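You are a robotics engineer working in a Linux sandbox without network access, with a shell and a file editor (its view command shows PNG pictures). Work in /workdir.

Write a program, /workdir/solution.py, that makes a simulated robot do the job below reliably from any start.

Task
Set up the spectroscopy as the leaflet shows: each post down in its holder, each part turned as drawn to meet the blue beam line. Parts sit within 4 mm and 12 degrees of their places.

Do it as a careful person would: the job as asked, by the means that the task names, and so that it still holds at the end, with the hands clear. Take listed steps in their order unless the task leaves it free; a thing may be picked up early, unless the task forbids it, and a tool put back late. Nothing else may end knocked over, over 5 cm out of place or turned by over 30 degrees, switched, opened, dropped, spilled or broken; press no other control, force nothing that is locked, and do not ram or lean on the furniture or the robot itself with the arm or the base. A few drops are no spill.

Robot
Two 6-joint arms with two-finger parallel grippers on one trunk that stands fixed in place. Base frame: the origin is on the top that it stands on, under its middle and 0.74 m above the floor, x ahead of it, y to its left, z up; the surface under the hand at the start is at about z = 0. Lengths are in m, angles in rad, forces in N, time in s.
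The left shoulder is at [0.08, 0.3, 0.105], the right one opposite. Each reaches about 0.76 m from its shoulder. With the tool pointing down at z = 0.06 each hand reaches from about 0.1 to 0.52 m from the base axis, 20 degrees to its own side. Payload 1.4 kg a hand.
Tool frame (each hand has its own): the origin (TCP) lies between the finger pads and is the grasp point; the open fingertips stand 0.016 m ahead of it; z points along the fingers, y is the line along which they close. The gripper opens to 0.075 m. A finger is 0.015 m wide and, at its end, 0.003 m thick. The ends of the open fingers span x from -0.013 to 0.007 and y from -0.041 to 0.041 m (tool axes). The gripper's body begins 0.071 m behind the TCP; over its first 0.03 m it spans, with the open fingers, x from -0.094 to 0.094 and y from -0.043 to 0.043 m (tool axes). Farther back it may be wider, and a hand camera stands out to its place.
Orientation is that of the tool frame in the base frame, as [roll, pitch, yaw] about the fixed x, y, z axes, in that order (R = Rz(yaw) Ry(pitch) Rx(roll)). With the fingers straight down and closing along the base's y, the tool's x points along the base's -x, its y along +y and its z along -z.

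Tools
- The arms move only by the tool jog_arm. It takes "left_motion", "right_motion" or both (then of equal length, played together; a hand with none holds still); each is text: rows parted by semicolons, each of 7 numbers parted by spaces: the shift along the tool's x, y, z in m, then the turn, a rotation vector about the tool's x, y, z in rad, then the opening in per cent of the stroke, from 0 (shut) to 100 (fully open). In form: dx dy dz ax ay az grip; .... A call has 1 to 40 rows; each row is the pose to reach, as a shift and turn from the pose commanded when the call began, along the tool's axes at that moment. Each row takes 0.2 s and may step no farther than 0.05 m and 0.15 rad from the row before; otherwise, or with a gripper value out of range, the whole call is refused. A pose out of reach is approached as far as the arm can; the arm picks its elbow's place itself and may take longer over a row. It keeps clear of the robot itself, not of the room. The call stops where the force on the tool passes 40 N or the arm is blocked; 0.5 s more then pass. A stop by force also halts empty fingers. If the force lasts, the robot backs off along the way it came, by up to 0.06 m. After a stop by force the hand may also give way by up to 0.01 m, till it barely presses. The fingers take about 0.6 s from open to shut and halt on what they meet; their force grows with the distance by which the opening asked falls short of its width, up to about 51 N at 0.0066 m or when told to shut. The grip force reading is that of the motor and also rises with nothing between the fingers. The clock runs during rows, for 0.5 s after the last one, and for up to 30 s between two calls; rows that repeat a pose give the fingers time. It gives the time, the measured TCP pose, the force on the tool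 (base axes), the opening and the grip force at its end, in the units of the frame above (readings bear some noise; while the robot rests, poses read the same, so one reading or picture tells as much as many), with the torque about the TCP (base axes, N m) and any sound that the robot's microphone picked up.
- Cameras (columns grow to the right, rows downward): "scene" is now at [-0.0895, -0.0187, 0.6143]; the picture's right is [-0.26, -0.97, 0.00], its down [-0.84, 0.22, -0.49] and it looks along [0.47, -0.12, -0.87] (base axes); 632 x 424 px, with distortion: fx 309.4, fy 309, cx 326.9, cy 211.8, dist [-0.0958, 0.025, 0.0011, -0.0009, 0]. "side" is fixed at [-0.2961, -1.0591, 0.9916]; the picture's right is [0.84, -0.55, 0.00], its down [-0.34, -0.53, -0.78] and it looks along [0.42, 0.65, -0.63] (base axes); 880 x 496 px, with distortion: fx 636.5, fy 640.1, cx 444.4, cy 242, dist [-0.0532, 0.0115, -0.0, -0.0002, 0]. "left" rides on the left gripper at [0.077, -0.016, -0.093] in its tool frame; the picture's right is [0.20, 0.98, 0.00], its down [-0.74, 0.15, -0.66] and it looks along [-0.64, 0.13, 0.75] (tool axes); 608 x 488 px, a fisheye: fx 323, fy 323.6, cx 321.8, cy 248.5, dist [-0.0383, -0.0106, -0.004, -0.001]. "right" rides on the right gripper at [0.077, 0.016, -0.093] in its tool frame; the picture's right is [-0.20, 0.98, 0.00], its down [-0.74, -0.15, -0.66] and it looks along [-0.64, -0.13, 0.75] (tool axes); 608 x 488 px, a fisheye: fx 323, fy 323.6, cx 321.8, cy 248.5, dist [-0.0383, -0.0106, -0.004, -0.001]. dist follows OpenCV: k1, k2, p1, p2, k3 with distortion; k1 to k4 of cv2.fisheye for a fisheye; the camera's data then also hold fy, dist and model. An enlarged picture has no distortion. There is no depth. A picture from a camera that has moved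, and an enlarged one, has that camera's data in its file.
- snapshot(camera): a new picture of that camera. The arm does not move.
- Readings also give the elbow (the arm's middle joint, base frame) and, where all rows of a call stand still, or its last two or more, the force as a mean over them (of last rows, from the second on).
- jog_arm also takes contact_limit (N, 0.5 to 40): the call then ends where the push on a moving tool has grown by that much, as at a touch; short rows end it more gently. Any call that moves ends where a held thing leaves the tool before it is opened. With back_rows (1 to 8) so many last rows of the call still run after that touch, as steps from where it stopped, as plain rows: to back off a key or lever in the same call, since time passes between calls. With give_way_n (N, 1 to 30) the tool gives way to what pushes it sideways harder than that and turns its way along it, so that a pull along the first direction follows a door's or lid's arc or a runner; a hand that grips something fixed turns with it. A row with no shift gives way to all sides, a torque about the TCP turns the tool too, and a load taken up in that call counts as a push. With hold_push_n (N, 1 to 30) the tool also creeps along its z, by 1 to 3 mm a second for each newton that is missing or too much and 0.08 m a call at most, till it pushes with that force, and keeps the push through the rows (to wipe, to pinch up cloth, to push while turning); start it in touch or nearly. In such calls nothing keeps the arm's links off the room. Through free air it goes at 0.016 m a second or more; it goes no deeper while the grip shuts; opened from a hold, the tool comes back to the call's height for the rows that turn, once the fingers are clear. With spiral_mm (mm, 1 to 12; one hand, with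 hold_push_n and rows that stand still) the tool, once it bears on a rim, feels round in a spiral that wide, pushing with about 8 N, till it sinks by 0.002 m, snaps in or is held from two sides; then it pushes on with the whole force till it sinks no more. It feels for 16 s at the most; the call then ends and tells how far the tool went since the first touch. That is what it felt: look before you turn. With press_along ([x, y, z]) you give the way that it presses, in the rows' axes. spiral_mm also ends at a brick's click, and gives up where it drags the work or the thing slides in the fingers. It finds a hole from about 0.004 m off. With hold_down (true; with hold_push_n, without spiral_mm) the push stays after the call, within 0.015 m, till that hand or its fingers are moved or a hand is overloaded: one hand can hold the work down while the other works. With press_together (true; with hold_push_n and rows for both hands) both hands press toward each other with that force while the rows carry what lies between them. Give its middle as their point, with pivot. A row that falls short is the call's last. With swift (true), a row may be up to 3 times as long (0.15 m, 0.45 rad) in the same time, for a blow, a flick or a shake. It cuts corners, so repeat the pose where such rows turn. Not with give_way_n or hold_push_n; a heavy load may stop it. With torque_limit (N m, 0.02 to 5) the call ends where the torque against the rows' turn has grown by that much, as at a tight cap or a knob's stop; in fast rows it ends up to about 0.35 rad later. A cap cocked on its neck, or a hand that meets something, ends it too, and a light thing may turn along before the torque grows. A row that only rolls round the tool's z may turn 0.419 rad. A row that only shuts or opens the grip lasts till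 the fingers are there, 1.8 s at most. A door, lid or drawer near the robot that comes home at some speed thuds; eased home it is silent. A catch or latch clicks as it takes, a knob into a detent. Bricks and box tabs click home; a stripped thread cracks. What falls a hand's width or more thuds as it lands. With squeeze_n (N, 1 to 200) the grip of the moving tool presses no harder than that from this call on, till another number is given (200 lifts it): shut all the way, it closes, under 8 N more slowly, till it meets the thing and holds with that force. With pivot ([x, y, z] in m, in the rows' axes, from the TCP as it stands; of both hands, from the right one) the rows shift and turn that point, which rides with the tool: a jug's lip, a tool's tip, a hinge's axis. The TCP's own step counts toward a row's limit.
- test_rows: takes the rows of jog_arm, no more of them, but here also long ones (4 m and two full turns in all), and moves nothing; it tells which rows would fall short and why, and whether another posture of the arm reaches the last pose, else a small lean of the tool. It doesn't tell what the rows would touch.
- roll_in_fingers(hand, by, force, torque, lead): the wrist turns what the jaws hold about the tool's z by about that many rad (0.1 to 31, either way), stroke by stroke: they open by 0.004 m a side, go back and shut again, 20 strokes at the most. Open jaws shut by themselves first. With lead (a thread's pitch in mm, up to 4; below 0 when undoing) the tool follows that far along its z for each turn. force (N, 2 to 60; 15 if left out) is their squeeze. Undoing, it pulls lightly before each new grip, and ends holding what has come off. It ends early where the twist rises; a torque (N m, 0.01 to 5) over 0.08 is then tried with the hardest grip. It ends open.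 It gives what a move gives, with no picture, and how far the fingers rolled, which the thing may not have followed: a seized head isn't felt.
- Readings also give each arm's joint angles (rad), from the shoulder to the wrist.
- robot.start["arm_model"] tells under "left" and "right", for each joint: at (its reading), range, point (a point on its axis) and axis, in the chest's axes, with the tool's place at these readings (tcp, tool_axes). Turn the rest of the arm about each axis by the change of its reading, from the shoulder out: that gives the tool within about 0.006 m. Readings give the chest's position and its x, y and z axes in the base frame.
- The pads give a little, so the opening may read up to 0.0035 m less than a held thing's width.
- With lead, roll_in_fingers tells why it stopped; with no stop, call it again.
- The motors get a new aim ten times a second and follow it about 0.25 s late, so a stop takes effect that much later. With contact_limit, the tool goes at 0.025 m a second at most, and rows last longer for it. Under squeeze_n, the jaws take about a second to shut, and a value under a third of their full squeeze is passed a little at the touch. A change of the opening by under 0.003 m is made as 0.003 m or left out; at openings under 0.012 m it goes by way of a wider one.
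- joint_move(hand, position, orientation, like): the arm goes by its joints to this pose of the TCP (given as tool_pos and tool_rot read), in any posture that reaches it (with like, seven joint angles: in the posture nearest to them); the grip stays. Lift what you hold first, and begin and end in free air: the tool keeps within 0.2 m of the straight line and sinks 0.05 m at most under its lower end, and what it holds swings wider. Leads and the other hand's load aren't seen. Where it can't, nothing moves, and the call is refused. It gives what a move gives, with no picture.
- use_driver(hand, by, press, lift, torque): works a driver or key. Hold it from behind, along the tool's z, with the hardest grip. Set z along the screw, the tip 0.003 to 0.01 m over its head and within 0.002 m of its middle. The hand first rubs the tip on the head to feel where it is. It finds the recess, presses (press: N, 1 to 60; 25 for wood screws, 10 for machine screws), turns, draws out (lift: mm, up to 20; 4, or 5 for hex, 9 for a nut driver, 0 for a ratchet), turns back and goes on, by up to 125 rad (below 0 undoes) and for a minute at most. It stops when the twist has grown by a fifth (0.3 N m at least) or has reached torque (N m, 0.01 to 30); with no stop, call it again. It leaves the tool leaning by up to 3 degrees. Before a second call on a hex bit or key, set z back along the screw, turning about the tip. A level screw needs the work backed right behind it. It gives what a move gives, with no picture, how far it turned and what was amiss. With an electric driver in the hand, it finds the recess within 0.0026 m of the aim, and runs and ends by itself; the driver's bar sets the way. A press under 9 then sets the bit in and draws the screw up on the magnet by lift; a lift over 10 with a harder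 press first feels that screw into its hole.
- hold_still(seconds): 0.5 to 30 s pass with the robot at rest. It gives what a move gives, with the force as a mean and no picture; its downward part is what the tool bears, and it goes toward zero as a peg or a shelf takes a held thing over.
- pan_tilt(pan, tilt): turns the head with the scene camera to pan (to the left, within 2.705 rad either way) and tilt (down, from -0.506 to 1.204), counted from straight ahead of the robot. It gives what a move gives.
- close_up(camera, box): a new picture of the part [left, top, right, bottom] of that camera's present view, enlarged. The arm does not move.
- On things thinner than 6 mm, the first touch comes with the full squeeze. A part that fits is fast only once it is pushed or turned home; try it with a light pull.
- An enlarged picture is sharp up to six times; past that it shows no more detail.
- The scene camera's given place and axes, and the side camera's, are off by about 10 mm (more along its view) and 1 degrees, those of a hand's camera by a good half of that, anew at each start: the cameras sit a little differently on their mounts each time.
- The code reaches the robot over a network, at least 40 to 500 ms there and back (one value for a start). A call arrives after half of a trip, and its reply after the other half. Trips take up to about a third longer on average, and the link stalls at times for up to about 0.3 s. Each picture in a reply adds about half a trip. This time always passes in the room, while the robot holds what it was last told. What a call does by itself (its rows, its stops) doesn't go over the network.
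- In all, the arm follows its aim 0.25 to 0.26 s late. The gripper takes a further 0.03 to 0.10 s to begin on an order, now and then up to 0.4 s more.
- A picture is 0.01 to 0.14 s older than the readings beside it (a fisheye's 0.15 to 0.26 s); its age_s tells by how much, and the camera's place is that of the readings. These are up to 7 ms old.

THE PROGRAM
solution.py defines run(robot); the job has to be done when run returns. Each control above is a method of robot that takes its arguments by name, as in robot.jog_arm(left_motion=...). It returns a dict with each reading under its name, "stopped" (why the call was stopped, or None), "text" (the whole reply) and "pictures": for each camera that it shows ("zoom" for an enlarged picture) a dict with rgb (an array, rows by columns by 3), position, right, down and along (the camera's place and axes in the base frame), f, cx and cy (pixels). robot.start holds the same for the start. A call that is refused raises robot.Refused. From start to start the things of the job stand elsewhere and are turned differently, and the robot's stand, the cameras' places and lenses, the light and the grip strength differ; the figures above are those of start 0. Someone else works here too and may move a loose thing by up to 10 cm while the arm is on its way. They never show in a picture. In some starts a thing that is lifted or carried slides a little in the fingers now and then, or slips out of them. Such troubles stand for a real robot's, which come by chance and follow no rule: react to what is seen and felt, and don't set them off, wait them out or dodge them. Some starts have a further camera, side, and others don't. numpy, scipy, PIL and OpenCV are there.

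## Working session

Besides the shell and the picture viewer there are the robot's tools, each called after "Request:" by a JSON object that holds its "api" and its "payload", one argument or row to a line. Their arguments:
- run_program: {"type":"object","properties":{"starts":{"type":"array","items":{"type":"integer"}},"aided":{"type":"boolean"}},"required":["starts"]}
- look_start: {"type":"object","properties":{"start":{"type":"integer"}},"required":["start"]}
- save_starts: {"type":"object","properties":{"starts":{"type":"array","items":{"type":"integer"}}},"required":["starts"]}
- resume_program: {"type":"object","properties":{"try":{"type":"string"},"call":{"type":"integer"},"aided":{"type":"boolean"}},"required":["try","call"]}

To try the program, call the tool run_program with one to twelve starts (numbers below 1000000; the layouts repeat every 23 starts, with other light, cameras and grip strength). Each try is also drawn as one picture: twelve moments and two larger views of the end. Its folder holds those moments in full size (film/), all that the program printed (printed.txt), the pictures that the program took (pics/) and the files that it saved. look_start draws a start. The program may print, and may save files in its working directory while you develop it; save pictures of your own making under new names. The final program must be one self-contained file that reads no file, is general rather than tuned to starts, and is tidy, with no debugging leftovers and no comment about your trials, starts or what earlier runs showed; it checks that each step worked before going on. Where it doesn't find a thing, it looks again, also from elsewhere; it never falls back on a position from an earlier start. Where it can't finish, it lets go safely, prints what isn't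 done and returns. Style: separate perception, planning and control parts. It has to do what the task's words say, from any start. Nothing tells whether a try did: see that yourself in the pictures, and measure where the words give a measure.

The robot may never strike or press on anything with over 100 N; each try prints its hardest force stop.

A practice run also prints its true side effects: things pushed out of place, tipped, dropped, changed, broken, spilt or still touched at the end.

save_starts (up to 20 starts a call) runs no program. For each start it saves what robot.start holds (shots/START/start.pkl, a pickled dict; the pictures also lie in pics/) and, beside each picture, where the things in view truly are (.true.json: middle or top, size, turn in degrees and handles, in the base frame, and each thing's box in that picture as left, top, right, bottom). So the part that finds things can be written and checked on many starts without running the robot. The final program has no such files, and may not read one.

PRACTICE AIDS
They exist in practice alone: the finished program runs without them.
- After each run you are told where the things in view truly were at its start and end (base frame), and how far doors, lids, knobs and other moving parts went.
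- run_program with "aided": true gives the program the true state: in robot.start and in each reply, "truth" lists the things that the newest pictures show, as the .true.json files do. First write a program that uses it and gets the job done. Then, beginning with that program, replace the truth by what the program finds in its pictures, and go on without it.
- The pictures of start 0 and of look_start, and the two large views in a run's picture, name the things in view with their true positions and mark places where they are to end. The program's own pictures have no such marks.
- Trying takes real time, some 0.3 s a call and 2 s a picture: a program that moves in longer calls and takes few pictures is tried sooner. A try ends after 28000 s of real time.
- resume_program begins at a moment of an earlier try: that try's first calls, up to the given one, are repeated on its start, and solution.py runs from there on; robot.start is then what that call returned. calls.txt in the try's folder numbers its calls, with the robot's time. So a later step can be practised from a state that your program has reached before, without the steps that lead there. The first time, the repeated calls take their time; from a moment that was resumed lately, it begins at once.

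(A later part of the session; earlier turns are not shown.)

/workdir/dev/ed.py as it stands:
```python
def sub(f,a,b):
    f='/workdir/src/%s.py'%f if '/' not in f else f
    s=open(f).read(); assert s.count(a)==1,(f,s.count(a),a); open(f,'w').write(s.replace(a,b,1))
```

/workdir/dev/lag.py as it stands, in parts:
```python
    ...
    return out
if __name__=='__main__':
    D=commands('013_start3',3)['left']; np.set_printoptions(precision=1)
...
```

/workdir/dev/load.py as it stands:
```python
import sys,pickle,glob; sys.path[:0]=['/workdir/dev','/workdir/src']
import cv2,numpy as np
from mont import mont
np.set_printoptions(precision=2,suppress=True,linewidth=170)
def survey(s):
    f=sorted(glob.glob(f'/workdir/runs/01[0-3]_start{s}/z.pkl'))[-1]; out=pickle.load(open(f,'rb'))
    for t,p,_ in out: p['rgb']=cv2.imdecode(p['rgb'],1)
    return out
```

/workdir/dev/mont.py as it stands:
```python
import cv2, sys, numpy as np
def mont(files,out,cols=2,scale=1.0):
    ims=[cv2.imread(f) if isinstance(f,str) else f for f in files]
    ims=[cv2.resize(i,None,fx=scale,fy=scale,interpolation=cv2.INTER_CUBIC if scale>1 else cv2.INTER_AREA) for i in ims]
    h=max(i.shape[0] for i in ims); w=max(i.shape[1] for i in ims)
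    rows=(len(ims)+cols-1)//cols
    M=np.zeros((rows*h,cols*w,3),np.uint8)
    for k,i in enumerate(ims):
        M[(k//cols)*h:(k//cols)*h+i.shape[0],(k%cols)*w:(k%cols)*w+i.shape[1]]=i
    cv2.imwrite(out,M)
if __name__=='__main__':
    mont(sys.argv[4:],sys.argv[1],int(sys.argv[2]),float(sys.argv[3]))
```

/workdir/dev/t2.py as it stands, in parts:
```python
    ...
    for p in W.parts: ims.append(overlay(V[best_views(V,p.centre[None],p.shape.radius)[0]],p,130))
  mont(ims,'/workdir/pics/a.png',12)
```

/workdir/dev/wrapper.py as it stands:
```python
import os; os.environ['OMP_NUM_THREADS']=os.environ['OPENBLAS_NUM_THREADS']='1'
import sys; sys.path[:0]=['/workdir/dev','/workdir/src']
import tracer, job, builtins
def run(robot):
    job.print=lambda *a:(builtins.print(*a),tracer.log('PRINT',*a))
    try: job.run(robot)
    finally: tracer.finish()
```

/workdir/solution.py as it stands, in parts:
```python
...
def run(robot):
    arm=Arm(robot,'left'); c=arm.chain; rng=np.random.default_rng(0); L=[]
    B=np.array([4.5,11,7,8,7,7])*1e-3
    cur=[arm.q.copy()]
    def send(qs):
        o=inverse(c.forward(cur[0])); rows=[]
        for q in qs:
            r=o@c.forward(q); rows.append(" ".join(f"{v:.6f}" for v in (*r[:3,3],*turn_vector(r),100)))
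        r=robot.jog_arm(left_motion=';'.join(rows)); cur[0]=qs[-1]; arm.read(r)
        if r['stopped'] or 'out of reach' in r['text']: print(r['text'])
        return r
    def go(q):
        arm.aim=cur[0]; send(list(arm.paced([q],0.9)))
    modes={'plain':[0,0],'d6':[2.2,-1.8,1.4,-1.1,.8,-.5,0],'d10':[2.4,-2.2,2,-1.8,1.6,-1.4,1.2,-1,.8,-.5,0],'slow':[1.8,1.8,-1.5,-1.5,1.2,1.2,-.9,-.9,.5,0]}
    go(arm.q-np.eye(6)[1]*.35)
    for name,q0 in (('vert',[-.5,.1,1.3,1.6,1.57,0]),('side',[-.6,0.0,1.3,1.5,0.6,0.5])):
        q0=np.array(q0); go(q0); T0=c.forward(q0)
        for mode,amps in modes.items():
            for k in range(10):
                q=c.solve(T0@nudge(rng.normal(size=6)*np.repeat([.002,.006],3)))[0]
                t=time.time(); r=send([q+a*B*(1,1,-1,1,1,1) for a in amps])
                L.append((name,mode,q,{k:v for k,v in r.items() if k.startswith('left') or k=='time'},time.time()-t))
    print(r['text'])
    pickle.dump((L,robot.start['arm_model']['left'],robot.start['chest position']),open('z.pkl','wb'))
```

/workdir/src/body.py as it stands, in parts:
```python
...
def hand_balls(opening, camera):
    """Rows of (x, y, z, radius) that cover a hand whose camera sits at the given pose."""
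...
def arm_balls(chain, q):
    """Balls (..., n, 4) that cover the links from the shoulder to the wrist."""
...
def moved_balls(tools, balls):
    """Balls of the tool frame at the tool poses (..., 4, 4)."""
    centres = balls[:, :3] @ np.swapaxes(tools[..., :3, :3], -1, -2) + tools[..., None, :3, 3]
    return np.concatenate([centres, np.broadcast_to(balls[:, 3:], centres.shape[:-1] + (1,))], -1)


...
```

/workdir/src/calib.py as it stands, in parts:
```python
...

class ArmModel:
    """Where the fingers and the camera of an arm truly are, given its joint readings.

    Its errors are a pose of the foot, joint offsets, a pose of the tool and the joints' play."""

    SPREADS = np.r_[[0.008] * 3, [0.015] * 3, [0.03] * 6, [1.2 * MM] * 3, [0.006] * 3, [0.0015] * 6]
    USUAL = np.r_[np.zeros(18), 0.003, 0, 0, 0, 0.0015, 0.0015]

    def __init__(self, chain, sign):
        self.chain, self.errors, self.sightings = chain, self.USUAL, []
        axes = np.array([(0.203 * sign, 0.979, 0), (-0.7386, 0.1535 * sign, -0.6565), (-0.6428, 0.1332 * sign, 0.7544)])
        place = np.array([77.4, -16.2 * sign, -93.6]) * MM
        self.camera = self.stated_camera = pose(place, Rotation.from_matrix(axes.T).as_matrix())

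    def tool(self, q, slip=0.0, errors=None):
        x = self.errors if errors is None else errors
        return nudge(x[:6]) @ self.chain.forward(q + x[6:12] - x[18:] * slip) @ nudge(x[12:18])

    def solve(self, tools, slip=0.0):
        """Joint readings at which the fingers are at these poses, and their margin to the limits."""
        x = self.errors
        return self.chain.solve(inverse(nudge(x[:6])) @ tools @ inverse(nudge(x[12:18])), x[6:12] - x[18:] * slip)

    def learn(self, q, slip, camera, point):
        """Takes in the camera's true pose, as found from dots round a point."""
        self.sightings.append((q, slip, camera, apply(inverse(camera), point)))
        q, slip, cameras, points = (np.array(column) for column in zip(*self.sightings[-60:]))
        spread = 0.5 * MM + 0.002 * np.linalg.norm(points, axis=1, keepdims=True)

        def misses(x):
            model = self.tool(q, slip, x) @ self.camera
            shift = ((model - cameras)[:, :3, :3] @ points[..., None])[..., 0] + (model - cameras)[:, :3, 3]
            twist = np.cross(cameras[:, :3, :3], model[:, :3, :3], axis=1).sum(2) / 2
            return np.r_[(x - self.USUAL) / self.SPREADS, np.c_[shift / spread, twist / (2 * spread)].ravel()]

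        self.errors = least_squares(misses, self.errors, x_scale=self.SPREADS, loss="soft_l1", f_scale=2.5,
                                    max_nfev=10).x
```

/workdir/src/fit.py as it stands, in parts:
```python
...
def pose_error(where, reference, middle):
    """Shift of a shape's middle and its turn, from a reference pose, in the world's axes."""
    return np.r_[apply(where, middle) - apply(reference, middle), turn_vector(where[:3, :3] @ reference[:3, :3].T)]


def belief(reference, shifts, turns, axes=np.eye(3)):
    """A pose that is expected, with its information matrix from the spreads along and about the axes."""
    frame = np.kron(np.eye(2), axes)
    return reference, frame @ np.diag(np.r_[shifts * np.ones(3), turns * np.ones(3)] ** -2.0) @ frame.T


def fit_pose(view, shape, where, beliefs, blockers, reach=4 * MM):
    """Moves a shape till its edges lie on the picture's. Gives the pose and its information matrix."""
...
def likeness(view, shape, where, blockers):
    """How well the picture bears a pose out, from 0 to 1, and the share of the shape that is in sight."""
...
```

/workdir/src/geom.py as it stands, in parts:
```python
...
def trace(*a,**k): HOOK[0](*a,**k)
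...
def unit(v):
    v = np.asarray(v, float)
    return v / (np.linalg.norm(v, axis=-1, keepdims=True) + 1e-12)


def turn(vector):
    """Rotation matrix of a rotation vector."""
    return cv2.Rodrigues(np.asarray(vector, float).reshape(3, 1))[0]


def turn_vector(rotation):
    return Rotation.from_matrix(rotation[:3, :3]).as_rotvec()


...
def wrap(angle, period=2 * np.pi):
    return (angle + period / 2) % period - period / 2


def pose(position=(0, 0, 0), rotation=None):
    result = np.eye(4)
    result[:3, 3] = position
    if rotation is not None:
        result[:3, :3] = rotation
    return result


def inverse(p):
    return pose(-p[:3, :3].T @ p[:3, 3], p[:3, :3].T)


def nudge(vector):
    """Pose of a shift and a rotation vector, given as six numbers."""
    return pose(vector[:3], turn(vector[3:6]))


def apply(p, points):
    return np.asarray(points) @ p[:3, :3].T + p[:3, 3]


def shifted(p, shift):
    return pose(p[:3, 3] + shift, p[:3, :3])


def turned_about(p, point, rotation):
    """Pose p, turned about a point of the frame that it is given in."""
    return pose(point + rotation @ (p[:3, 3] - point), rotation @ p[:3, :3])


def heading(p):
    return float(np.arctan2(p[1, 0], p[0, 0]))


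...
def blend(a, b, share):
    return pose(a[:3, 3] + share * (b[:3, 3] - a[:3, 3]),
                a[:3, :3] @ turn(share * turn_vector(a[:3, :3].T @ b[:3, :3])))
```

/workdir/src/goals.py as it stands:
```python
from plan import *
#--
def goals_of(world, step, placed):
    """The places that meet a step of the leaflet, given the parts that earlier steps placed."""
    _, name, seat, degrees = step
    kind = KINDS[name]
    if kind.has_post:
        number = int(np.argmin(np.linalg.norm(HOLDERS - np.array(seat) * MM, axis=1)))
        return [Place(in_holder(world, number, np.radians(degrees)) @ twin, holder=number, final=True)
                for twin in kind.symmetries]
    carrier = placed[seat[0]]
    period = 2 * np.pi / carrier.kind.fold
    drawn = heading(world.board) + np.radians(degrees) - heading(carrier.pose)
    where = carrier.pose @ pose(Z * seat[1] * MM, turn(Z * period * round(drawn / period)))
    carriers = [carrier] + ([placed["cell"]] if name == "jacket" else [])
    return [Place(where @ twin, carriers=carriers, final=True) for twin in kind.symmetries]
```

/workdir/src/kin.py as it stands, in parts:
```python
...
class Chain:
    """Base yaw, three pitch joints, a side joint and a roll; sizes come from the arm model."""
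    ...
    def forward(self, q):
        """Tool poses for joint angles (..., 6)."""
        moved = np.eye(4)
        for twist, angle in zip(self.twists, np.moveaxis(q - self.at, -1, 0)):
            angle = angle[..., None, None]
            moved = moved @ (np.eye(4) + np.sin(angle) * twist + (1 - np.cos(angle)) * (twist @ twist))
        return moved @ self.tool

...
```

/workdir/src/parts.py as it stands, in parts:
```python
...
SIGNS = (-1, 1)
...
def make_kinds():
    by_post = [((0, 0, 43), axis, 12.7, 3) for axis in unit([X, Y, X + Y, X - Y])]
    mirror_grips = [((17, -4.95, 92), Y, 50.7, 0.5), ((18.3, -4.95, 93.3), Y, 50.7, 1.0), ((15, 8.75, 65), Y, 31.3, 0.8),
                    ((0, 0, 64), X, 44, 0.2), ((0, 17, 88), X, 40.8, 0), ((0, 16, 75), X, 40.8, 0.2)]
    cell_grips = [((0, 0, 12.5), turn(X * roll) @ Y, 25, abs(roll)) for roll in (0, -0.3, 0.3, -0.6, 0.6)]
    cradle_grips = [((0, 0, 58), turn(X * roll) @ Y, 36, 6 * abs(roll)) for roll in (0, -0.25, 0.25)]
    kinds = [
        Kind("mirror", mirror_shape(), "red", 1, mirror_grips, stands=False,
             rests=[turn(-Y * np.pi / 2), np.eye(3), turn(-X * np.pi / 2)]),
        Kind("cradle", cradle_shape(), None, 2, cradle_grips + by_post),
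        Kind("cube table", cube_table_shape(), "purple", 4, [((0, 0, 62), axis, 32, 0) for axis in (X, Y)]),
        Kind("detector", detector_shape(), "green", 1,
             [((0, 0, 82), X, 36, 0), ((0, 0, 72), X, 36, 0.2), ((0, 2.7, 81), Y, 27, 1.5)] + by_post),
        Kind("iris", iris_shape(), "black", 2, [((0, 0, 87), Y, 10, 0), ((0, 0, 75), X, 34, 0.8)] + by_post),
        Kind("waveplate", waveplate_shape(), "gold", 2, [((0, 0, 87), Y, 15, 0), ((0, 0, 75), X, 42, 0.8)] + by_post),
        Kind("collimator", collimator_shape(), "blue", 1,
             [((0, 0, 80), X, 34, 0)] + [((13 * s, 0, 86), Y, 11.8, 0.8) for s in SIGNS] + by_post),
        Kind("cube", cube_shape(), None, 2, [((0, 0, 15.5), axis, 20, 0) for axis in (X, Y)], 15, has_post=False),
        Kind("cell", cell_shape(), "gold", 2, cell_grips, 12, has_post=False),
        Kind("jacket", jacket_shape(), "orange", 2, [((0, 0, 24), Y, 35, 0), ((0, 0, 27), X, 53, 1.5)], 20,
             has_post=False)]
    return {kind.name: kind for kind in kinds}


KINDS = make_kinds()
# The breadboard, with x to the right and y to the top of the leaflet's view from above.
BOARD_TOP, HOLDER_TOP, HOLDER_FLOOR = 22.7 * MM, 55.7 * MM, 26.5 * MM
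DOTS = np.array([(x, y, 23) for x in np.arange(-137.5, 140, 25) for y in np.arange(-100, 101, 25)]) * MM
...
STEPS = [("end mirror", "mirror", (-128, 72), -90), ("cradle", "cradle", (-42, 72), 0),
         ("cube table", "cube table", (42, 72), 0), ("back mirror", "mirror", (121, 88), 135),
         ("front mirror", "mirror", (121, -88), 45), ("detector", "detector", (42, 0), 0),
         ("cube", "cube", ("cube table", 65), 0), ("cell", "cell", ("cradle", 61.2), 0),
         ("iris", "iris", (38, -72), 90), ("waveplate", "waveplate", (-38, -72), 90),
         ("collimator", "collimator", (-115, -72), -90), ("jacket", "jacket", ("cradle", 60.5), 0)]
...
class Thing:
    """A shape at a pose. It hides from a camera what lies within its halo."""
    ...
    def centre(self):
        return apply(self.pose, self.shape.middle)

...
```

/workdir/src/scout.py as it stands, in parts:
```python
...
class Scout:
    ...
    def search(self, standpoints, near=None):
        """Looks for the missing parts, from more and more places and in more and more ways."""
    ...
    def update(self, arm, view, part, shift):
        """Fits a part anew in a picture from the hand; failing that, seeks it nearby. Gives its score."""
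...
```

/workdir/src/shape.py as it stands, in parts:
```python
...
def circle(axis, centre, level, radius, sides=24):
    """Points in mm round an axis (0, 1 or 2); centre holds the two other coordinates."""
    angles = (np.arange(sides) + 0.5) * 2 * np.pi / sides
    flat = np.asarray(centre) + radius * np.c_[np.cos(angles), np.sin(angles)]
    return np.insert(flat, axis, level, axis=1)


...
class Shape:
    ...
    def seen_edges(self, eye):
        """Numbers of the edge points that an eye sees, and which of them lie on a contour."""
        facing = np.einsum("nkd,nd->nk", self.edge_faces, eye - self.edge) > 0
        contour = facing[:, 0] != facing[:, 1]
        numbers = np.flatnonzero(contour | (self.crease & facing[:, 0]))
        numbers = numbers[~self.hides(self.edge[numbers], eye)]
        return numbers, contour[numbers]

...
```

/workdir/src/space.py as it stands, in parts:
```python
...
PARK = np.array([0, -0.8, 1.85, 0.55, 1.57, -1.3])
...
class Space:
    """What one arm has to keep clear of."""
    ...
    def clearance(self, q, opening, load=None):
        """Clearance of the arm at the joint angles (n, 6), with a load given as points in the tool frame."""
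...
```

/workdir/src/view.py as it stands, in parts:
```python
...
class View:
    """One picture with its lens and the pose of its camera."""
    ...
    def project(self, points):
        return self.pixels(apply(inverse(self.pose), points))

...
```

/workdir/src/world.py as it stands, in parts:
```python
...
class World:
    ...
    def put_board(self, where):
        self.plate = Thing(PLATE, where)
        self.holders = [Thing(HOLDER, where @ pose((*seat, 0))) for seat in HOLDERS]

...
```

```bash
cd /workdir/dev; export OMP_NUM_THREADS=1; cat > vw.py <<'E'
"""python vw.py run n1 n2 ...: crops of saved hand views with the fitted edges"""
from load import *
from goals import *
def loadv(run,n):
    f=glob.glob(f'/workdir/runs/{run}*/v{n:03d}_*.pkl') if not str(run).endswith('.pkl') else [run]
    d,things,extra=pickle.load(open(f[0],'rb')); v=View.__new__(View); v.__dict__.update(d); v.rgb=cv2.imdecode(d['rgb'],1)
    v.maps,v.open_maps,v.open={},{},np.ones(v.rgb.shape[:2],np.float32); return v,things,extra
def loadw(run):
    d=pickle.load(open(sorted(glob.glob(f'/workdir/runs/{run}*/world*.pkl'),key=lambda f:int(f.split('world')[-1][:-4]))[0],'rb')); W=World([np.array([.06,.3,0]),np.array([.06,-.3,0])]); W.put_board(d['board'])
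    W.stands=[Thing(STANDS[k],p) for k,p in d['stands']]; W.leaflet=[Thing(LEAFLET,p) for p in d['leaflet']]; W.parts=[Thing(KINDS[k].shape,p,KINDS[k]) for k,p in d['parts']]; W.trodden=[p.centre[:2] for p in W.parts]; W.models=d['models']; return W
def crop(v,things,size=420,pad=1.25,extra=(),gain=1.0,text=''):
    sh,w=things[0]; px=v.project(apply(w,sh.corners)); m=(px.min(0)+px.max(0))/2; h=np.ptp(px,axis=0).max()/2*pad; s=size/(2*h)
    A=np.array([[s,0,-s*(m[0]-h)],[0,s,-s*(m[1]-h)]]); im=cv2.warpAffine(v.rgb[...,::-1],A,(size,size),flags=cv2.INTER_CUBIC); im=np.clip(255*(im/255.)**(1/gain),0,255).astype(np.uint8)
    for k,(sh,w) in enumerate(list(things)+list(extra)):
        n,_=sh.seen_edges(apply(inverse(w),v.pose[:3,3]))
        for p in v.project(apply(w,sh.edge[n]))@A[:,:2].T+A[:,2]: cv2.circle(im,tuple(np.clip(p*8,-1e5,1e5).round().astype(int).tolist()),7,[(0,255,0),(255,255,0),(255,0,255)][min(k,2)],-1,cv2.LINE_AA,3)
    cv2.putText(im,text,(4,16),0,.5,(0,255,255),1); return im
if __name__=='__main__':
    import os
    ims=[]
    for n in map(int,sys.argv[2:]):
        v,t,e=loadv(sys.argv[1],n); ims.append(crop(v,[(KINDS[k].shape,w) for k,w in t],pad=float(os.environ.get('PAD',1.3)),gain=float(os.environ.get('GAIN',1.3)),text=str(n)))
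    mont(ims,'/workdir/pics/a.png',min(3,len(ims)))
E
grep 'update\|inhand' ../runs/013_start3/log.txt | awk '/iris/,/waveplate/' | cut -c1-150 | head -24; python3 vw.py 013 5 11 14 20 26 19
```

```text
[ 865  977]   update iris 0.05 sight 0.07 [-5.32 -1.34 -2.6 ] [ 0.01 -0.06 -0.09] at [ 472.41 -119.08   47.59] v094_iris
[ 891 1005]   update iris 0.00 sight 0.03 [-4.57 -0.95 -2.18] [ 0.   -0.05 -0.03] at [ 473.22 -118.58   48.04] v095_iris
[ 918 1033]   update iris 0.00 sight 0.07 [-0.01 -0.01 -0.01] [ 0.    0.   -0.01] at [ 477.83 -117.69   50.2 ] v096_iris
[ 943 1060]   update iris 0.22 sight 0.12 [-1.76  0.63 -1.3 ] [-0.02 -0.04 -0.12] at [ 475.98 -117.1    48.93] v097_iris
[ 946 1065]   update iris 0.55 sight 0.99 [ 1.36 -0.2   1.66] [-0.23 -0.02  0.52] at [ 477.33 -117.3    50.59] v098_iris
[ 956 1079]   inhand 0.56 0.56 [-0.14 -0.52  0.06] [ 0.03 -0.69 -0.02] v099_held
[ 961 1084]   inhand 0.37 0.37 [ 0.13  0.18 -0.1 ] [-0.13  0.15 -0.1 ] v100_held
[ 968 1092]   inhand 0.45 0.45 [-0.01  0.13 -0.01] [-0.21 -0.05 -0.07] v101_held
[ 975 1099]   inhand 0.46 0.46 [ 0.05 -0.01 -0.1 ] [-0.02  0.04  0.02] v102_held
[ 987 1110]   inhand 0.42 0.42 [-0.01  0.08 -0.05] [ 0.   -0.01 -0.1 ] v103_held
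[ 995 1118]   inhand 0.48 0.48 [-0.01 -0.03 -0.14] [-0.   -0.03  0.01] v104_held
[1011 1133]   update iris 0.49 sight 0.80 [-0.06  0.79  0.34] [-0.15 -0.04  0.21] at [ 286.2  -107.72   77.34] v105_iris
[1018 1143]   update waveplate 0.43 sight 0.99 [-3.19 -4.47  0.63] [ 0.08  0.07 -0.17] at [474.75 102.09  47.99] v106_waveplate
```

View /workdir/pics/a.png

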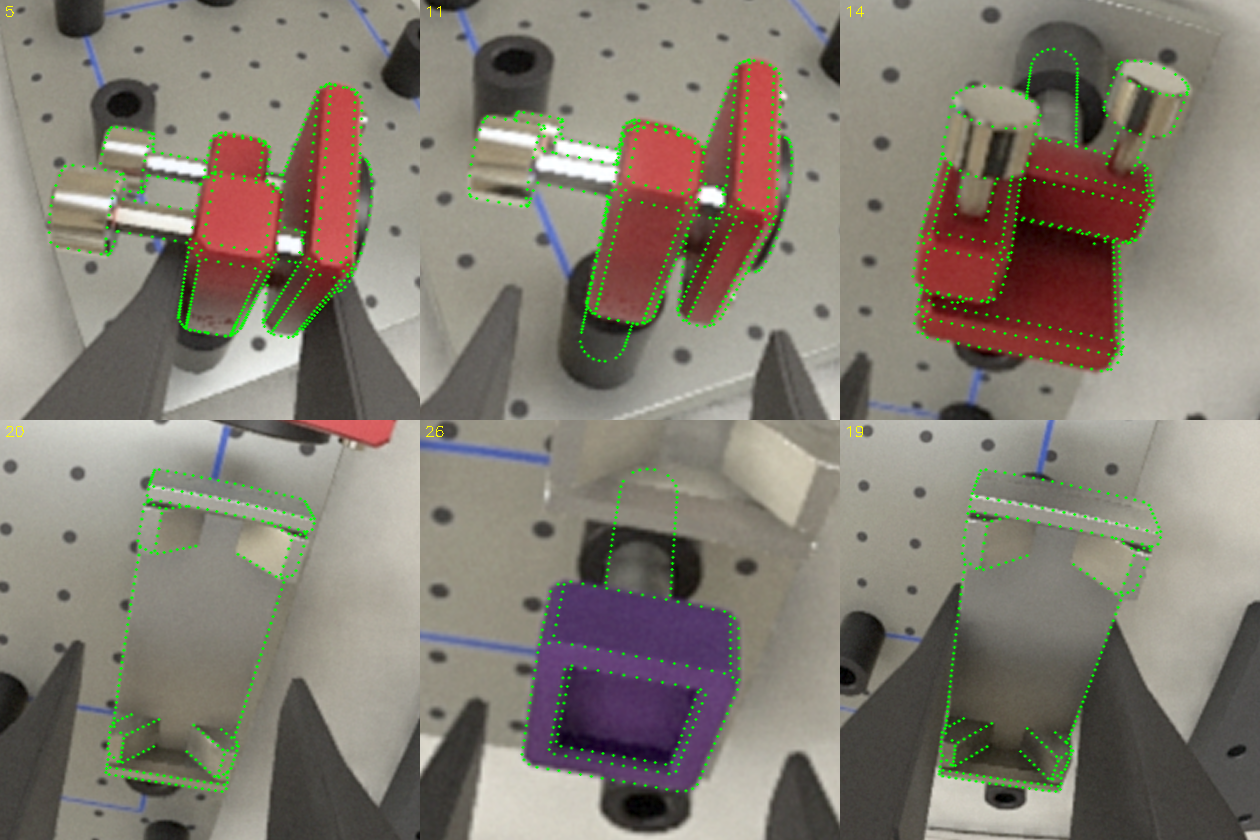

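```bash
cd /workdir/dev; export OMP_NUM_THREADS=1; sed -i 's/22.7 \* MM, 55.7 \* MM, 26.5 \* MM/22.7 * MM, 55.7 * MM, 25.7 * MM/' ../src/parts.py; cat > acc.py <<'E'
from vw import *
import re
from collections import defaultdict
run=sys.argv[1]; W=loadw(run); W.parts=[]; placed={}; R=defaultdict(list); np.set_printoptions(precision=2); last=None; dots=False; S=[]
for l in open(glob.glob(f'/workdir/runs/{run}*/log.txt')[0]):
    m=re.search(r'PRINT (.*) True',l)
    if m:
        step=[s for s in STEPS if s[0]==m[1]][0]; k=KINDS[step[1]]; seen=last[0][1]
        g=min(goals_of(W,step,placed),key=lambda g:gap(g.pose,seen)[1]).pose; g=turned_about(g,g[:3,3],turn(Z*wrap(heading(seen)-heading(g))))
        placed[m[1]]=p=Thing(k.shape,g,k); W.parts.append(p)
    if ' dots ' in l: dots=True
    if ' mv ' in l: dots=False
    m=re.search(r' v(\d\d\d)_',l)
    if m:
        v,last,e=loadv(run,int(m[1]))
        if not dots: continue
        block=[Thing(KINDS[last[0][0]].shape,last[0][1],halo=2*MM)] if e else []
        tool=v.pose@inverse(min((c for _,c in W.models),key=lambda c:0 if not e else gap(e[0]@c,v.pose)[0]))
        block+=[Thing(FINGERS[s],tool@pose(Y*s*(e[1] if e else .04)/2),halo=(3 if e else 12)*MM) for s in SIGNS]
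        for p in W.parts:
            ray=p.centre-v.pose[:3,3]; d=np.linalg.norm(ray); B=W.things(but=[p])+block
            if d>.24 or likeness(v,p.shape,p.pose,B)[1]<.8: continue
            w,I=fit_pose(v,p.shape,p.pose,[belief(p.pose,6*MM,0.1)],B,2*MM); er=pose_error(w,p.pose,p.shape.middle); tip=pose_error(w,p.pose,np.zeros(3))
            R[p.kind.name].append(np.r_[d*1e3,er[:3]@ray/d/d*100,np.linalg.norm(np.cross(er[:3],ray/d))*1e3,np.degrees(np.linalg.norm(er[3:5])),np.linalg.norm(tip[:2])*1e3,likeness(v,p.shape,w,B)[0]]); S.append((p.kind.name,int(m[1]),p.pose,[(b.shape,b.pose,b.halo) for b in B if 0]))
for k,r in R.items(): r=np.array(r); print('%-11s'%k,len(r),'dist, depth%, lateral, tilt, tip, score: median',np.median(r,0),'sd depth %.2f'%r[:,1].std(),'90%',np.percentile(r[:,2:5],90,axis=0))
E
python3 acc.py 013
```

```text
cube table  2 dist, depth%, lateral, tilt, tip, score: median [182.33  -0.67   0.84   1.27   1.26   0.49] sd depth 0.07 90% [1.17 1.98 2.06]
mirror      20 dist, depth%, lateral, tilt, tip, score: median [203.2   -0.66   1.25   0.69   1.33   0.49] sd depth 0.37 90% [2.12 1.28 2.64]
detector    14 dist, depth%, lateral, tilt, tip, score: median [182.65  -0.35   1.15   0.28   0.93   0.48] sd depth 0.20 90% [1.43 1.11 1.17]
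cell        2 dist, depth%, lateral, tilt, tip, score: median [207.89   0.17   0.77   3.51   1.32   0.2 ] sd depth 0.08 90% [0.84 3.65 1.35]
waveplate   8 dist, depth%, lateral, tilt, tip, score: median [221.75   0.27   1.41   0.7    1.05   0.48] sd depth 0.18 90% [1.58 1.1  1.34]
```

```bash
cd /workdir/dev; export OMP_NUM_THREADS=1; grep -A3 'PLAN jacket' ../runs/013_start3/log.txt | grep -v ' mv ' | head -3;  grep 'update jacket' ../runs/013_start3/log.txt | cut -c1-150; PAD=3.5 python3 vw.py 013 94 97 114 115 $(grep 'update jacket' ../runs/013_start3/log.txt | head -2 | sed 's/.* v\([0-9]*\)_.*/\1/')
```

```text
[1123 1251] PLAN jacket 10.6 R w53 lean 29/30 table, L w35 lean 15/15 goal
--
[1134 1267] PLAN jacket 8.9 R w35 lean 30/30 goal
[1130 1263]   update jacket 0.72 sight 0.84 [-1.48  1.98  0.56] [ 0.13 -0.49  0.34] at [ 398.6  -221.01   16.4 ] v119_jacket
[1133 1267]   update jacket 0.58 sight 0.80 [71.95 -1.37 -0.48] [ 0.09 -1.08 -0.92] at [ 470.55 -222.38   15.92] v120_jacket
[1137 1273]   update jacket 0.63 sight 1.00 [ 2.16 -4.9   0.44] [-0.94  0.55  0.32] at [ 472.71 -227.28   16.36] v121_jacket
[1143 1280]   update jacket 0.72 sight 0.96 [-4.59  3.05 -0.39] [ 0.21 -0.24  0.31] at [ 468.11 -224.23   15.98] v122_jacket
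[1145 1283]   update jacket 0.71 sight 0.91 [0.47 0.64 0.57] [ 0.23 -0.19  0.25] at [ 468.58 -223.59   16.54] v123_jacket
[1178 1320]   update jacket 0.79 sight 1.00 [1.43 0.43 0.19] [-0.66  0.56  0.24] at [ 261.43 -229.57   15.94] v127_jacket
[1182 1326]   update jacket 0.79 sight 0.98 [-1.29 -2.04 -0.23] [-0.13  0.33  0.29] at [ 260.14 -231.61   15.71] v128_jacket
[1185 1329]   update jacket 0.81 sight 0.99 [0.05 0.04 0.5 ] [ 0.08 -0.02  0.13] at [ 260.19 -231.57   16.2 ] v129_jacket
[1238 1376]   update jacket 0.55 sight 0.80 [ 0.01  0.27 -1.72] [ 0.22 -0.1   0.04] at [222.36  43.15 102.7 ] v135_jacket
```

View /workdir/pics/a.png

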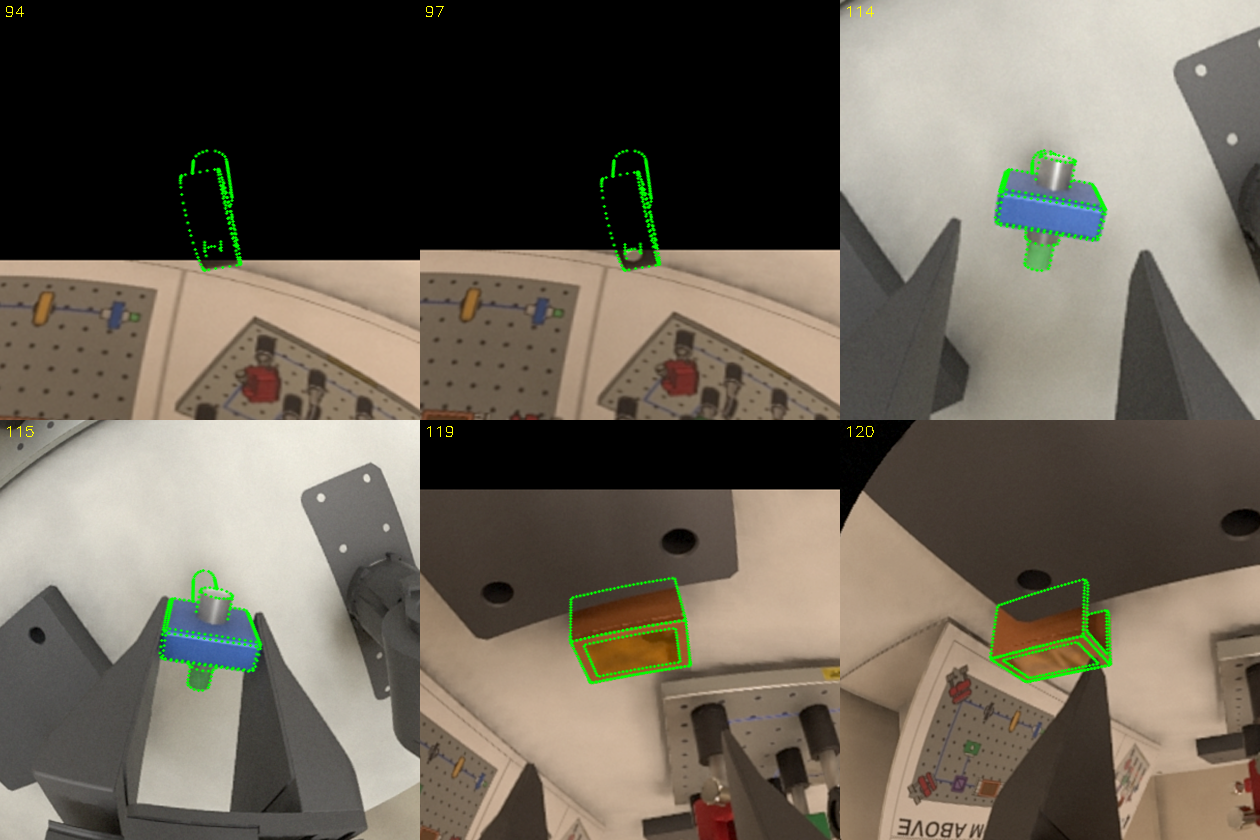

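```bash
cd /workdir; export OMP_NUM_THREADS=1
cat > src/arm.py <<'E'
from calib import *
#--
# ======================================================================
# Control: one arm
# ======================================================================

# Friction makes each joint trail its command by about TRAIL. A tremor that dies away cancels that.
TRAIL = np.array([4.5, 11, 7, 8, 7, 7]) * 1e-3
TREMOR = np.array([2.2, -1.8, 1.4, -1.1, 0.8, -0.5, 0])
TREMOR_SIGNS = np.array([(1, 1, a, b, c, 1) for a in SIGNS for b in SIGNS for c in SIGNS])


class Trouble(Exception):
    """A step did not go as planned."""


class Lost(Trouble):
    """A part is not where it was thought to be."""


class Arm:
    """Moves an arm by joint angles. Its aim is where it would come to rest, if nothing held it."""

    def __init__(self, robot, side):
        self.robot, self.side = robot, side
        self.chain = Chain(robot.start["arm_model"][side], np.array(robot.start["chest position"]))
        self.model = ArmModel(self.chain, 1 if side == "left" else -1)
        self.correction, self.opening = np.eye(4), STROKE
        self.held = self.grasp = self.hold = self.hold_width = None
        self.read(robot.start)
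        self.aim, self.lead = self.q, np.zeros(6)

    def read(self, reply):
        """Takes in a reply. Its tool pose tells the joint angles more finely than their own readings."""
        rounded = np.array(reply[self.side + "_joint angles"])[self.chain.used]
        rotation = Rotation.from_euler("xyz", reply[self.side + "_tool_rot"]).as_matrix()
        fine = self.chain.solve(pose(reply[self.side + "_tool_pos"], rotation))[0]
        self.q = fine if np.abs(fine - rounded).max() < 0.03 else rounded
        self.width = reply[self.side + "_width"]

    @property
    def tool(self):
        """True pose of the fingers."""
        return self.correction @ self.model.tool(self.q)

    def solve(self, tools):
        return self.model.solve(inverse(self.correction) @ tools)

    def balls(self, q=None):
        """Balls that cover the arm and its hand, as it stands or at other joint angles."""
        q = self.q if q is None else q
        hand = moved_balls(self.model.tool(q), hand_balls(self.width, self.model.camera))
        return np.r_[arm_balls(self.chain, q), hand[hand[:, 3] > 0]]

    def look(self):
        """A new picture from the hand."""
        view = View(self.robot.snapshot(camera=self.side)["pictures"][self.side])
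        view.pose = self.tool @ self.model.camera
        return view

    def fingers(self, tool=None):
        tool = self.tool if tool is None else tool
        return [Thing(FINGERS[sign], tool @ pose(Y * sign * self.width / 2), halo=1.2 * MM) for sign in SIGNS]

    def send(self, aims, leads, **options):
        """Commands joint angles, each with its lead. Tells whether all of them were run."""
        for first in range(0, len(aims), 40):
            commands = self.chain.forward((aims + leads)[first:first + 40])
            rows = inverse(self.chain.forward(self.aim + self.lead)) @ commands
            text = ";".join(" ".join(f"{v:.5f}" for v in (*row[:3, 3], *turn_vector(row), 100 * self.opening / STROKE))
                            for row in rows)
            reply = self.robot.jog_arm(**{self.side + "_motion": text}, **options)
            self.read(reply)
            trace('move', self, aims[first:first + 40], leads[first:first + 40], reply)
            self.aim, self.lead = aims[first + len(rows) - 1], leads[first + len(rows) - 1]
            if reply["stopped"] or "out of reach" in reply["text"]:
                self.aim, self.lead = self.q, np.zeros(6)
                return False
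        return True

    def follow(self, path, touching=False, trembling=False, calm=True):
        """Runs through joint angles, and calms the joints' friction at the end.

        Unless the hand is touching something, the next move counts from where this one got to."""
        sways = self.chain.forward(path[-1] + TRAIL * TREMOR_SIGNS) - self.chain.forward(path[-1])
        tremor = TRAIL * TREMOR_SIGNS[np.linalg.norm(sways[:, :3] @ (0, 0, 0.04, 1), axis=1).argmin()]
        leads = [self.lead]
        for step in np.diff(np.r_[[self.aim], path], axis=0):
            leads.append(np.sign(step) * TRAIL + (leads[-1] - np.sign(step) * TRAIL) * np.exp(-np.abs(step) / 0.003))
        leads = 1.8 * np.outer((-1) ** np.arange(len(path), 0, -1), tremor) if trembling else np.array(leads[1:])
        if calm:
            ending = TREMOR[2 * trembling:]
            path, leads = np.r_[path, [path[-1]] * len(ending)], np.r_[leads, np.outer(ending, tremor)]
        done = self.send(np.array(path), leads)
        if not touching:
            self.aim = self.q
        return done

    def paced(self, corners, pace):
        """Rows along straight lines through joint angles, easing in and out; pace 1 is the fastest."""
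        corners = np.r_[[self.aim], corners]
        fine = np.concatenate([np.linspace(a, b, 10, endpoint=False) for a, b in zip(corners, corners[1:])]
                              + [corners[-1:]])
        tools = self.chain.forward(fine)
        effort = np.max([np.linalg.norm(np.diff(tools[:, :3, 3], axis=0), axis=1) / 0.034,
                         np.linalg.norm(np.diff(tools[:, :3, :3], axis=0), axis=(1, 2)) / (0.105 * np.sqrt(2)),
                         np.abs(np.diff(fine, axis=0)).max(1) / 0.105], axis=0) / pace
        length = np.r_[0, np.cumsum(effort + 1e-9)]
        steps = np.r_[0.5, np.ones(max(int(np.ceil(length[-1] - 1)), 0)), 0.5] if length[-1] > 0.5 else np.ones(1)
        marks = np.cumsum(steps) * length[-1] / steps.sum()
        return np.transpose([np.interp(marks, length, angles) for angles in fine.T])

    def travel(self, corners, pace=1.0, **manner):
        return self.follow(self.paced(corners, pace), **manner)

    def along(self, tools, pace=0.3, **manner):
        """Moves the fingers through poses."""
        corners, margins = self.solve(np.array(tools))
        if margins.min() < -0.01 or np.abs(np.diff(np.r_[[self.aim], corners], axis=0)).max() > 1.0:
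            raise Trouble("the arm can't follow the line")
        return self.travel(corners, pace, **manner)

    def straight(self, target, pace=0.3, **manner):
        start = self.correction @ self.model.tool(self.aim)
        return self.along([blend(start, target, share) for share in np.linspace(0, 1, 6)[1:]], pace, **manner)

    def settle(self, target, point, tolerance):
        """Corrects the fingers' pose till a point that rides with them is where it should be."""
        for _ in range(3):
            error = pose_error(self.tool, target, point)
            if np.linalg.norm(error[:3] * (1, 1, 0.6)) < tolerance and np.linalg.norm(error[3:]) < 20 * tolerance:
                break
            self.straight(target)

    def grip(self, opening, **options):
        """Opens or shuts the fingers, and waits till they have stopped."""
        self.opening = float(np.clip(opening, 0, STROKE))
        self.send(np.array([self.aim] * 2), np.array([self.lead] * 2), **options)
        for _ in range(5):
            width = self.width
            if opening > 0 and abs(width - self.opening) < 2 * MM:
                break
            self.send(self.aim[None], self.lead[None])
            if abs(self.width - width) < 0.4 * MM:
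                break

    def check_hold(self):
        if self.held and self.width < min(self.hold_width - 6 * MM, 0.5 * self.hold_width):
            part, self.held = self.held, None
            part.pose = self.tool @ self.hold
            raise Lost(f"the {part.kind.name} slipped out of the fingers")
E
python3 - <<'E'
import sys; sys.path[:0]=['dev','src']
from ed import sub
s=open('src/calib.py').read(); i=s.index('class ArmModel')
open('src/calib.py','w').write(s[:i]+'''class ArmModel:
    """Where the fingers and the camera of an arm truly are, given its joint readings.

    Its errors are a pose of the foot, joint offsets and a pose of the tool."""

    SPREADS = np.r_[[0.008] * 3, [0.015] * 3, [0.03] * 6, [1.2 * MM] * 3, [0.006] * 3]

    def __init__(self, chain, sign):
        self.chain, self.errors, self.sightings = chain, np.zeros(18), []
        axes = np.array([(0.203 * sign, 0.979, 0), (-0.7386, 0.1535 * sign, -0.6565), (-0.6428, 0.1332 * sign, 0.7544)])
        place = np.array([77.4, -16.2 * sign, -93.6]) * MM
        self.camera = self.stated_camera = pose(place, Rotation.from_matrix(axes.T).as_matrix())

    def tool(self, q, errors=None):
        x = self.errors if errors is None else errors
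        return nudge(x[:6]) @ self.chain.forward(q + x[6:12]) @ nudge(x[12:])

    def solve(self, tools):
        """Joint readings at which the fingers are at these poses, and their margin to the limits."""
        x = self.errors
        return self.chain.solve(inverse(nudge(x[:6])) @ tools @ inverse(nudge(x[12:])), x[6:12])

    def learn(self, q, camera, point):
        """Takes in the camera's true pose, as found from dots round a point."""
        self.sightings.append((q, camera, apply(inverse(camera), point)))
        q, cameras, points = (np.array(column) for column in zip(*self.sightings[-60:]))
        spread = 0.5 * MM + 0.002 * np.linalg.norm(points, axis=1, keepdims=True)

        def misses(x):
            model = self.tool(q, x) @ self.camera
            shift = ((model - cameras)[:, :3, :3] @ points[..., None])[..., 0] + (model - cameras)[:, :3, 3]
            twist = np.cross(cameras[:, :3, :3], model[:, :3, :3], axis=1).sum(2) / 2
            return np.r_[x / self.SPREADS, np.c_[shift / spread, twist / (2 * spread)].ravel()]

        self.errors = least_squares(misses, self.errors, x_scale=self.SPREADS, loss="soft_l1", f_scale=2.5,
                                    max_nfev=10).x
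''')
sub('parts','((15, 8.75, 65), Y, 31.3, 0.8)','((15, 6.75, 65), Y, 27.3, 0.8)')
from arm import *
import pickle
st=pickle.load(open('shots/3/start.pkl','rb')); c=Chain(st['arm_model']['right'],np.array(st['chest position']))
q=np.random.default_rng(0).uniform((-1,0,.8,0,.3,-2),(1,1,2,1.5,2.8,2),(500,6)); T=c.forward(q); q2=c.solve(T)[0]; print(np.abs(q2-q).max(0),np.abs(c.forward(q2)-T).max())
E
```

```text
[0.00014217 0.00042694 0.00086337 0.00047232 0.00021792 0.00023363] 0.00012264759350699705
```

```bash
cd /workdir; cat > dev/exp_body.py <<'E'
import os; os.environ['OMP_NUM_THREADS']=os.environ['OPENBLAS_NUM_THREADS']='1'
import sys,pickle,time; sys.path[:0]=['/workdir/dev','/workdir/src']
from space import *
def run(robot):
    arms=[Arm(robot,s) for s in('left','right')]; rng=np.random.default_rng(0); L=[]
    for a in arms: a.travel([a.q-np.eye(6)[1]*.5,PARK])
    arm=arms[0]; c=arm.chain; W=World([a.chain.base for a in arms]); sp=Space(W,arm,arms[1].balls()); sp.low[:]=-2; sp.high[:]=2
    t0=time.time()
    while len(L)<450 and time.time()-t0<420:
        site=len(L)%3; centre=np.array([(0.06,.3,0),(0.06,-.3,0),(0.0,0,0)][site])
        az=rng.uniform(-2,2); p=centre+rng.uniform(.05,.16)*np.array([np.cos(az),np.sin(az),0])+Z*rng.uniform(.02,.1)
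        b=rng.uniform(0,7); R=turn(rng.uniform(0,1.3)*np.array([np.cos(b),np.sin(b),0]))@turn(Z*rng.uniform(0,7))@np.diag([-1.,1,-1])
        T=pose(p,R); way=unit(Z*rng.uniform(.2,1)+unit((p-centre)*(1,1,0))*rng.uniform(0,1))
        Ts=np.array([shifted(T,way*h) for h in np.linspace(.1,0,21)]); q,m=c.solve(Ts)
        if m.min()<.05 or np.abs(np.diff(q,axis=0)).max()>.1: continue
        w=rng.choice([.025,.05,.075]); cl=sp.clearance(q[[0,-1]],w)
        if cl[0]<.02 or cl[1]>.008: continue
        top=q[0]-np.eye(6)[1]*.3; path=np.r_[np.linspace(arm.aim,top,13)[1:],np.linspace(top,q[0],4)[1:-1],q]
        if c.solve(c.forward(path))[1].min()<.03: continue
        rows=inverse(c.forward(arm.aim))@c.forward(path)
        try: r=robot.test_rows(left_motion=";".join(" ".join(f"{v:.5f}" for v in (*row[:3,3],*turn_vector(row),100*w/STROKE)) for row in rows))
        except robot.Refused as e: print(e); continue
        L.append((site,path,w,r['text']))
    print(len(L),time.time()-t0)
    pickle.dump((L,robot.start['arm_model'],robot.start['chest position'],arms[1].q,arm.width),open('z.pkl','wb'))
E
cp dev/exp_body.py solution.py
```

```text
(no output)
```

Request:
{"api": "run_program", "payload": {
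  "starts": [3]
}}

```text
start 3: the program ran to its end; ended at 116 s after 452 calls; force stops 0; side effects: none; picture: runs/015_start3/film.png
truly, at the start (base frame, m): spectroscopy breadboard middle [0.258, -0.031, 0.028], turned -6.0 degrees; cell cradle middle [0.172, 0.367, 0.036], turned -36.0 degrees; red mirror middle [0.379, 0.365, 0.022], turned 34.0 degrees; cube table middle [0.293, 0.381, 0.035], turned -61.0 degrees; red mirror middle [0.53, -0.429, 0.022], turned 168.0 degrees; green detector middle [0.29, -0.22, 0.053], turned 104.0 degrees; blue collimator middle [0.174, 0.22, 0.046], turned -40.0 degrees; gold waveplate middle [0.476, 0.109, 0.048], turned -93.0 degrees; black iris middle [0.478, -0.114, 0.051], turned -149.0 degrees; red mirror middle [0.512, -0.332, 0.022], turned 58.0 degrees; polarising cube middle [0.44, -0.455, 0.01], turned -107.0 degrees; vapour cell middle [0.201, -0.367, 0.013], turned 31.0 degrees; heater jacket middle [0.401, -0.219, 0.016], turned -3.0 degrees; optics stand middle [0.408, -0.317, 0.013], turned -90.0 degrees; optics stand middle [0.375, 0.235, 0.013], turned -90.0 degrees; cell rest middle [0.29, -0.325, 0.007], turned -90.0 degrees
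truly, at the end (base frame, m): spectroscopy breadboard middle [0.258, -0.031, 0.028], turned -6.0 degrees; cell cradle middle [0.172, 0.367, 0.036], turned -36.0 degrees; red mirror middle [0.379, 0.365, 0.022], turned 34.0 degrees; cube table middle [0.293, 0.381, 0.035], turned -61.0 degrees; red mirror middle [0.53, -0.429, 0.022], turned 168.0 degrees; green detector middle [0.29, -0.22, 0.053], turned 104.0 degrees; blue collimator middle [0.174, 0.22, 0.046], turned -40.0 degrees; gold waveplate middle [0.476, 0.109, 0.048], turned -93.0 degrees; black iris middle [0.478, -0.114, 0.051], turned -149.0 degrees; red mirror middle [0.512, -0.332, 0.022], turned 58.0 degrees; polarising cube middle [0.44, -0.455, 0.01], turned -107.0 degrees; vapour cell middle [0.201, -0.367, 0.013], turned 31.0 degrees; heater jacket middle [0.401, -0.219, 0.016], turned -3.0 degrees; optics stand middle [0.375, 0.235, 0.013], turned -90.0 degrees
450 116.75939464569092
```

```bash
cd /workdir/dev; export OMP_NUM_THREADS=1; python3 - <<'E'
import pickle,re,collections
L,am,ch,q2,w=pickle.load(open('../runs/015_start3/z.pkl','rb'))
C=collections.Counter(re.sub(r'[\d.]+','#',t)[:200] for *_,t in L)
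for k,v in C.most_common(6): print(v,repr(k))
for i in (0,1,2,3): print(L[i][0],L[i][3][:500])
E
```

```text
93 'every row is in reach'
17 "left hand would fall short: row #, #, #, #, #, #, #, #, # (row #: the arm would meet the robot's body; short by # m and # rad; no clear posture reaches the last pose from here)"
15 "left hand would fall short: row #, #, #, #, #, #, #, #, #, # (row #: the arm would meet the robot's body; short by # m and # rad; no clear posture reaches the last pose from here)"
15 "left hand would fall short: row #, #, #, #, #, #, # (row #: the arm would meet the robot's body; short by # m and # rad; no clear posture reaches the last pose from here)"
14 "left hand would fall short: row #, #, #, #, #, #, #, #, #, #, #, # (row #: the arm would meet the robot's body; short by # m and # rad; no clear posture reaches the last pose from here)"
13 "left hand would fall short: row #, #, #, #, #, # (row #: the arm would meet the robot's body; short by # m and # rad; no clear posture reaches the last pose from here)"
0 left hand would fall short: row 26, 27, 28, 29, 30, 31, 32, 33, 34, 35 (row 26: the arm would meet the robot's body; short by 0.007 m and 0.0 rad; no clear posture reaches the last pose from here)
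1 left hand would fall short: row 29, 30, 31, 32, 33, 34, 35 (row 29: the arm would meet the other arm; short by 0.005 m and 0.0 rad; no clear posture reaches the last pose from here)
2 left hand would fall short: row 29, 30, 31, 32, 33, 34, 35 (row 29: the arm would meet the robot's body; short by 0.006 m and 0.0 rad; no clear posture reaches the last pose from here)
0 left hand would fall short: row 31, 32, 33, 34, 35 (row 31: the arm would meet the robot's body; short by 0.004 m and 0.0 rad; no clear posture reaches the last pose from here)
```

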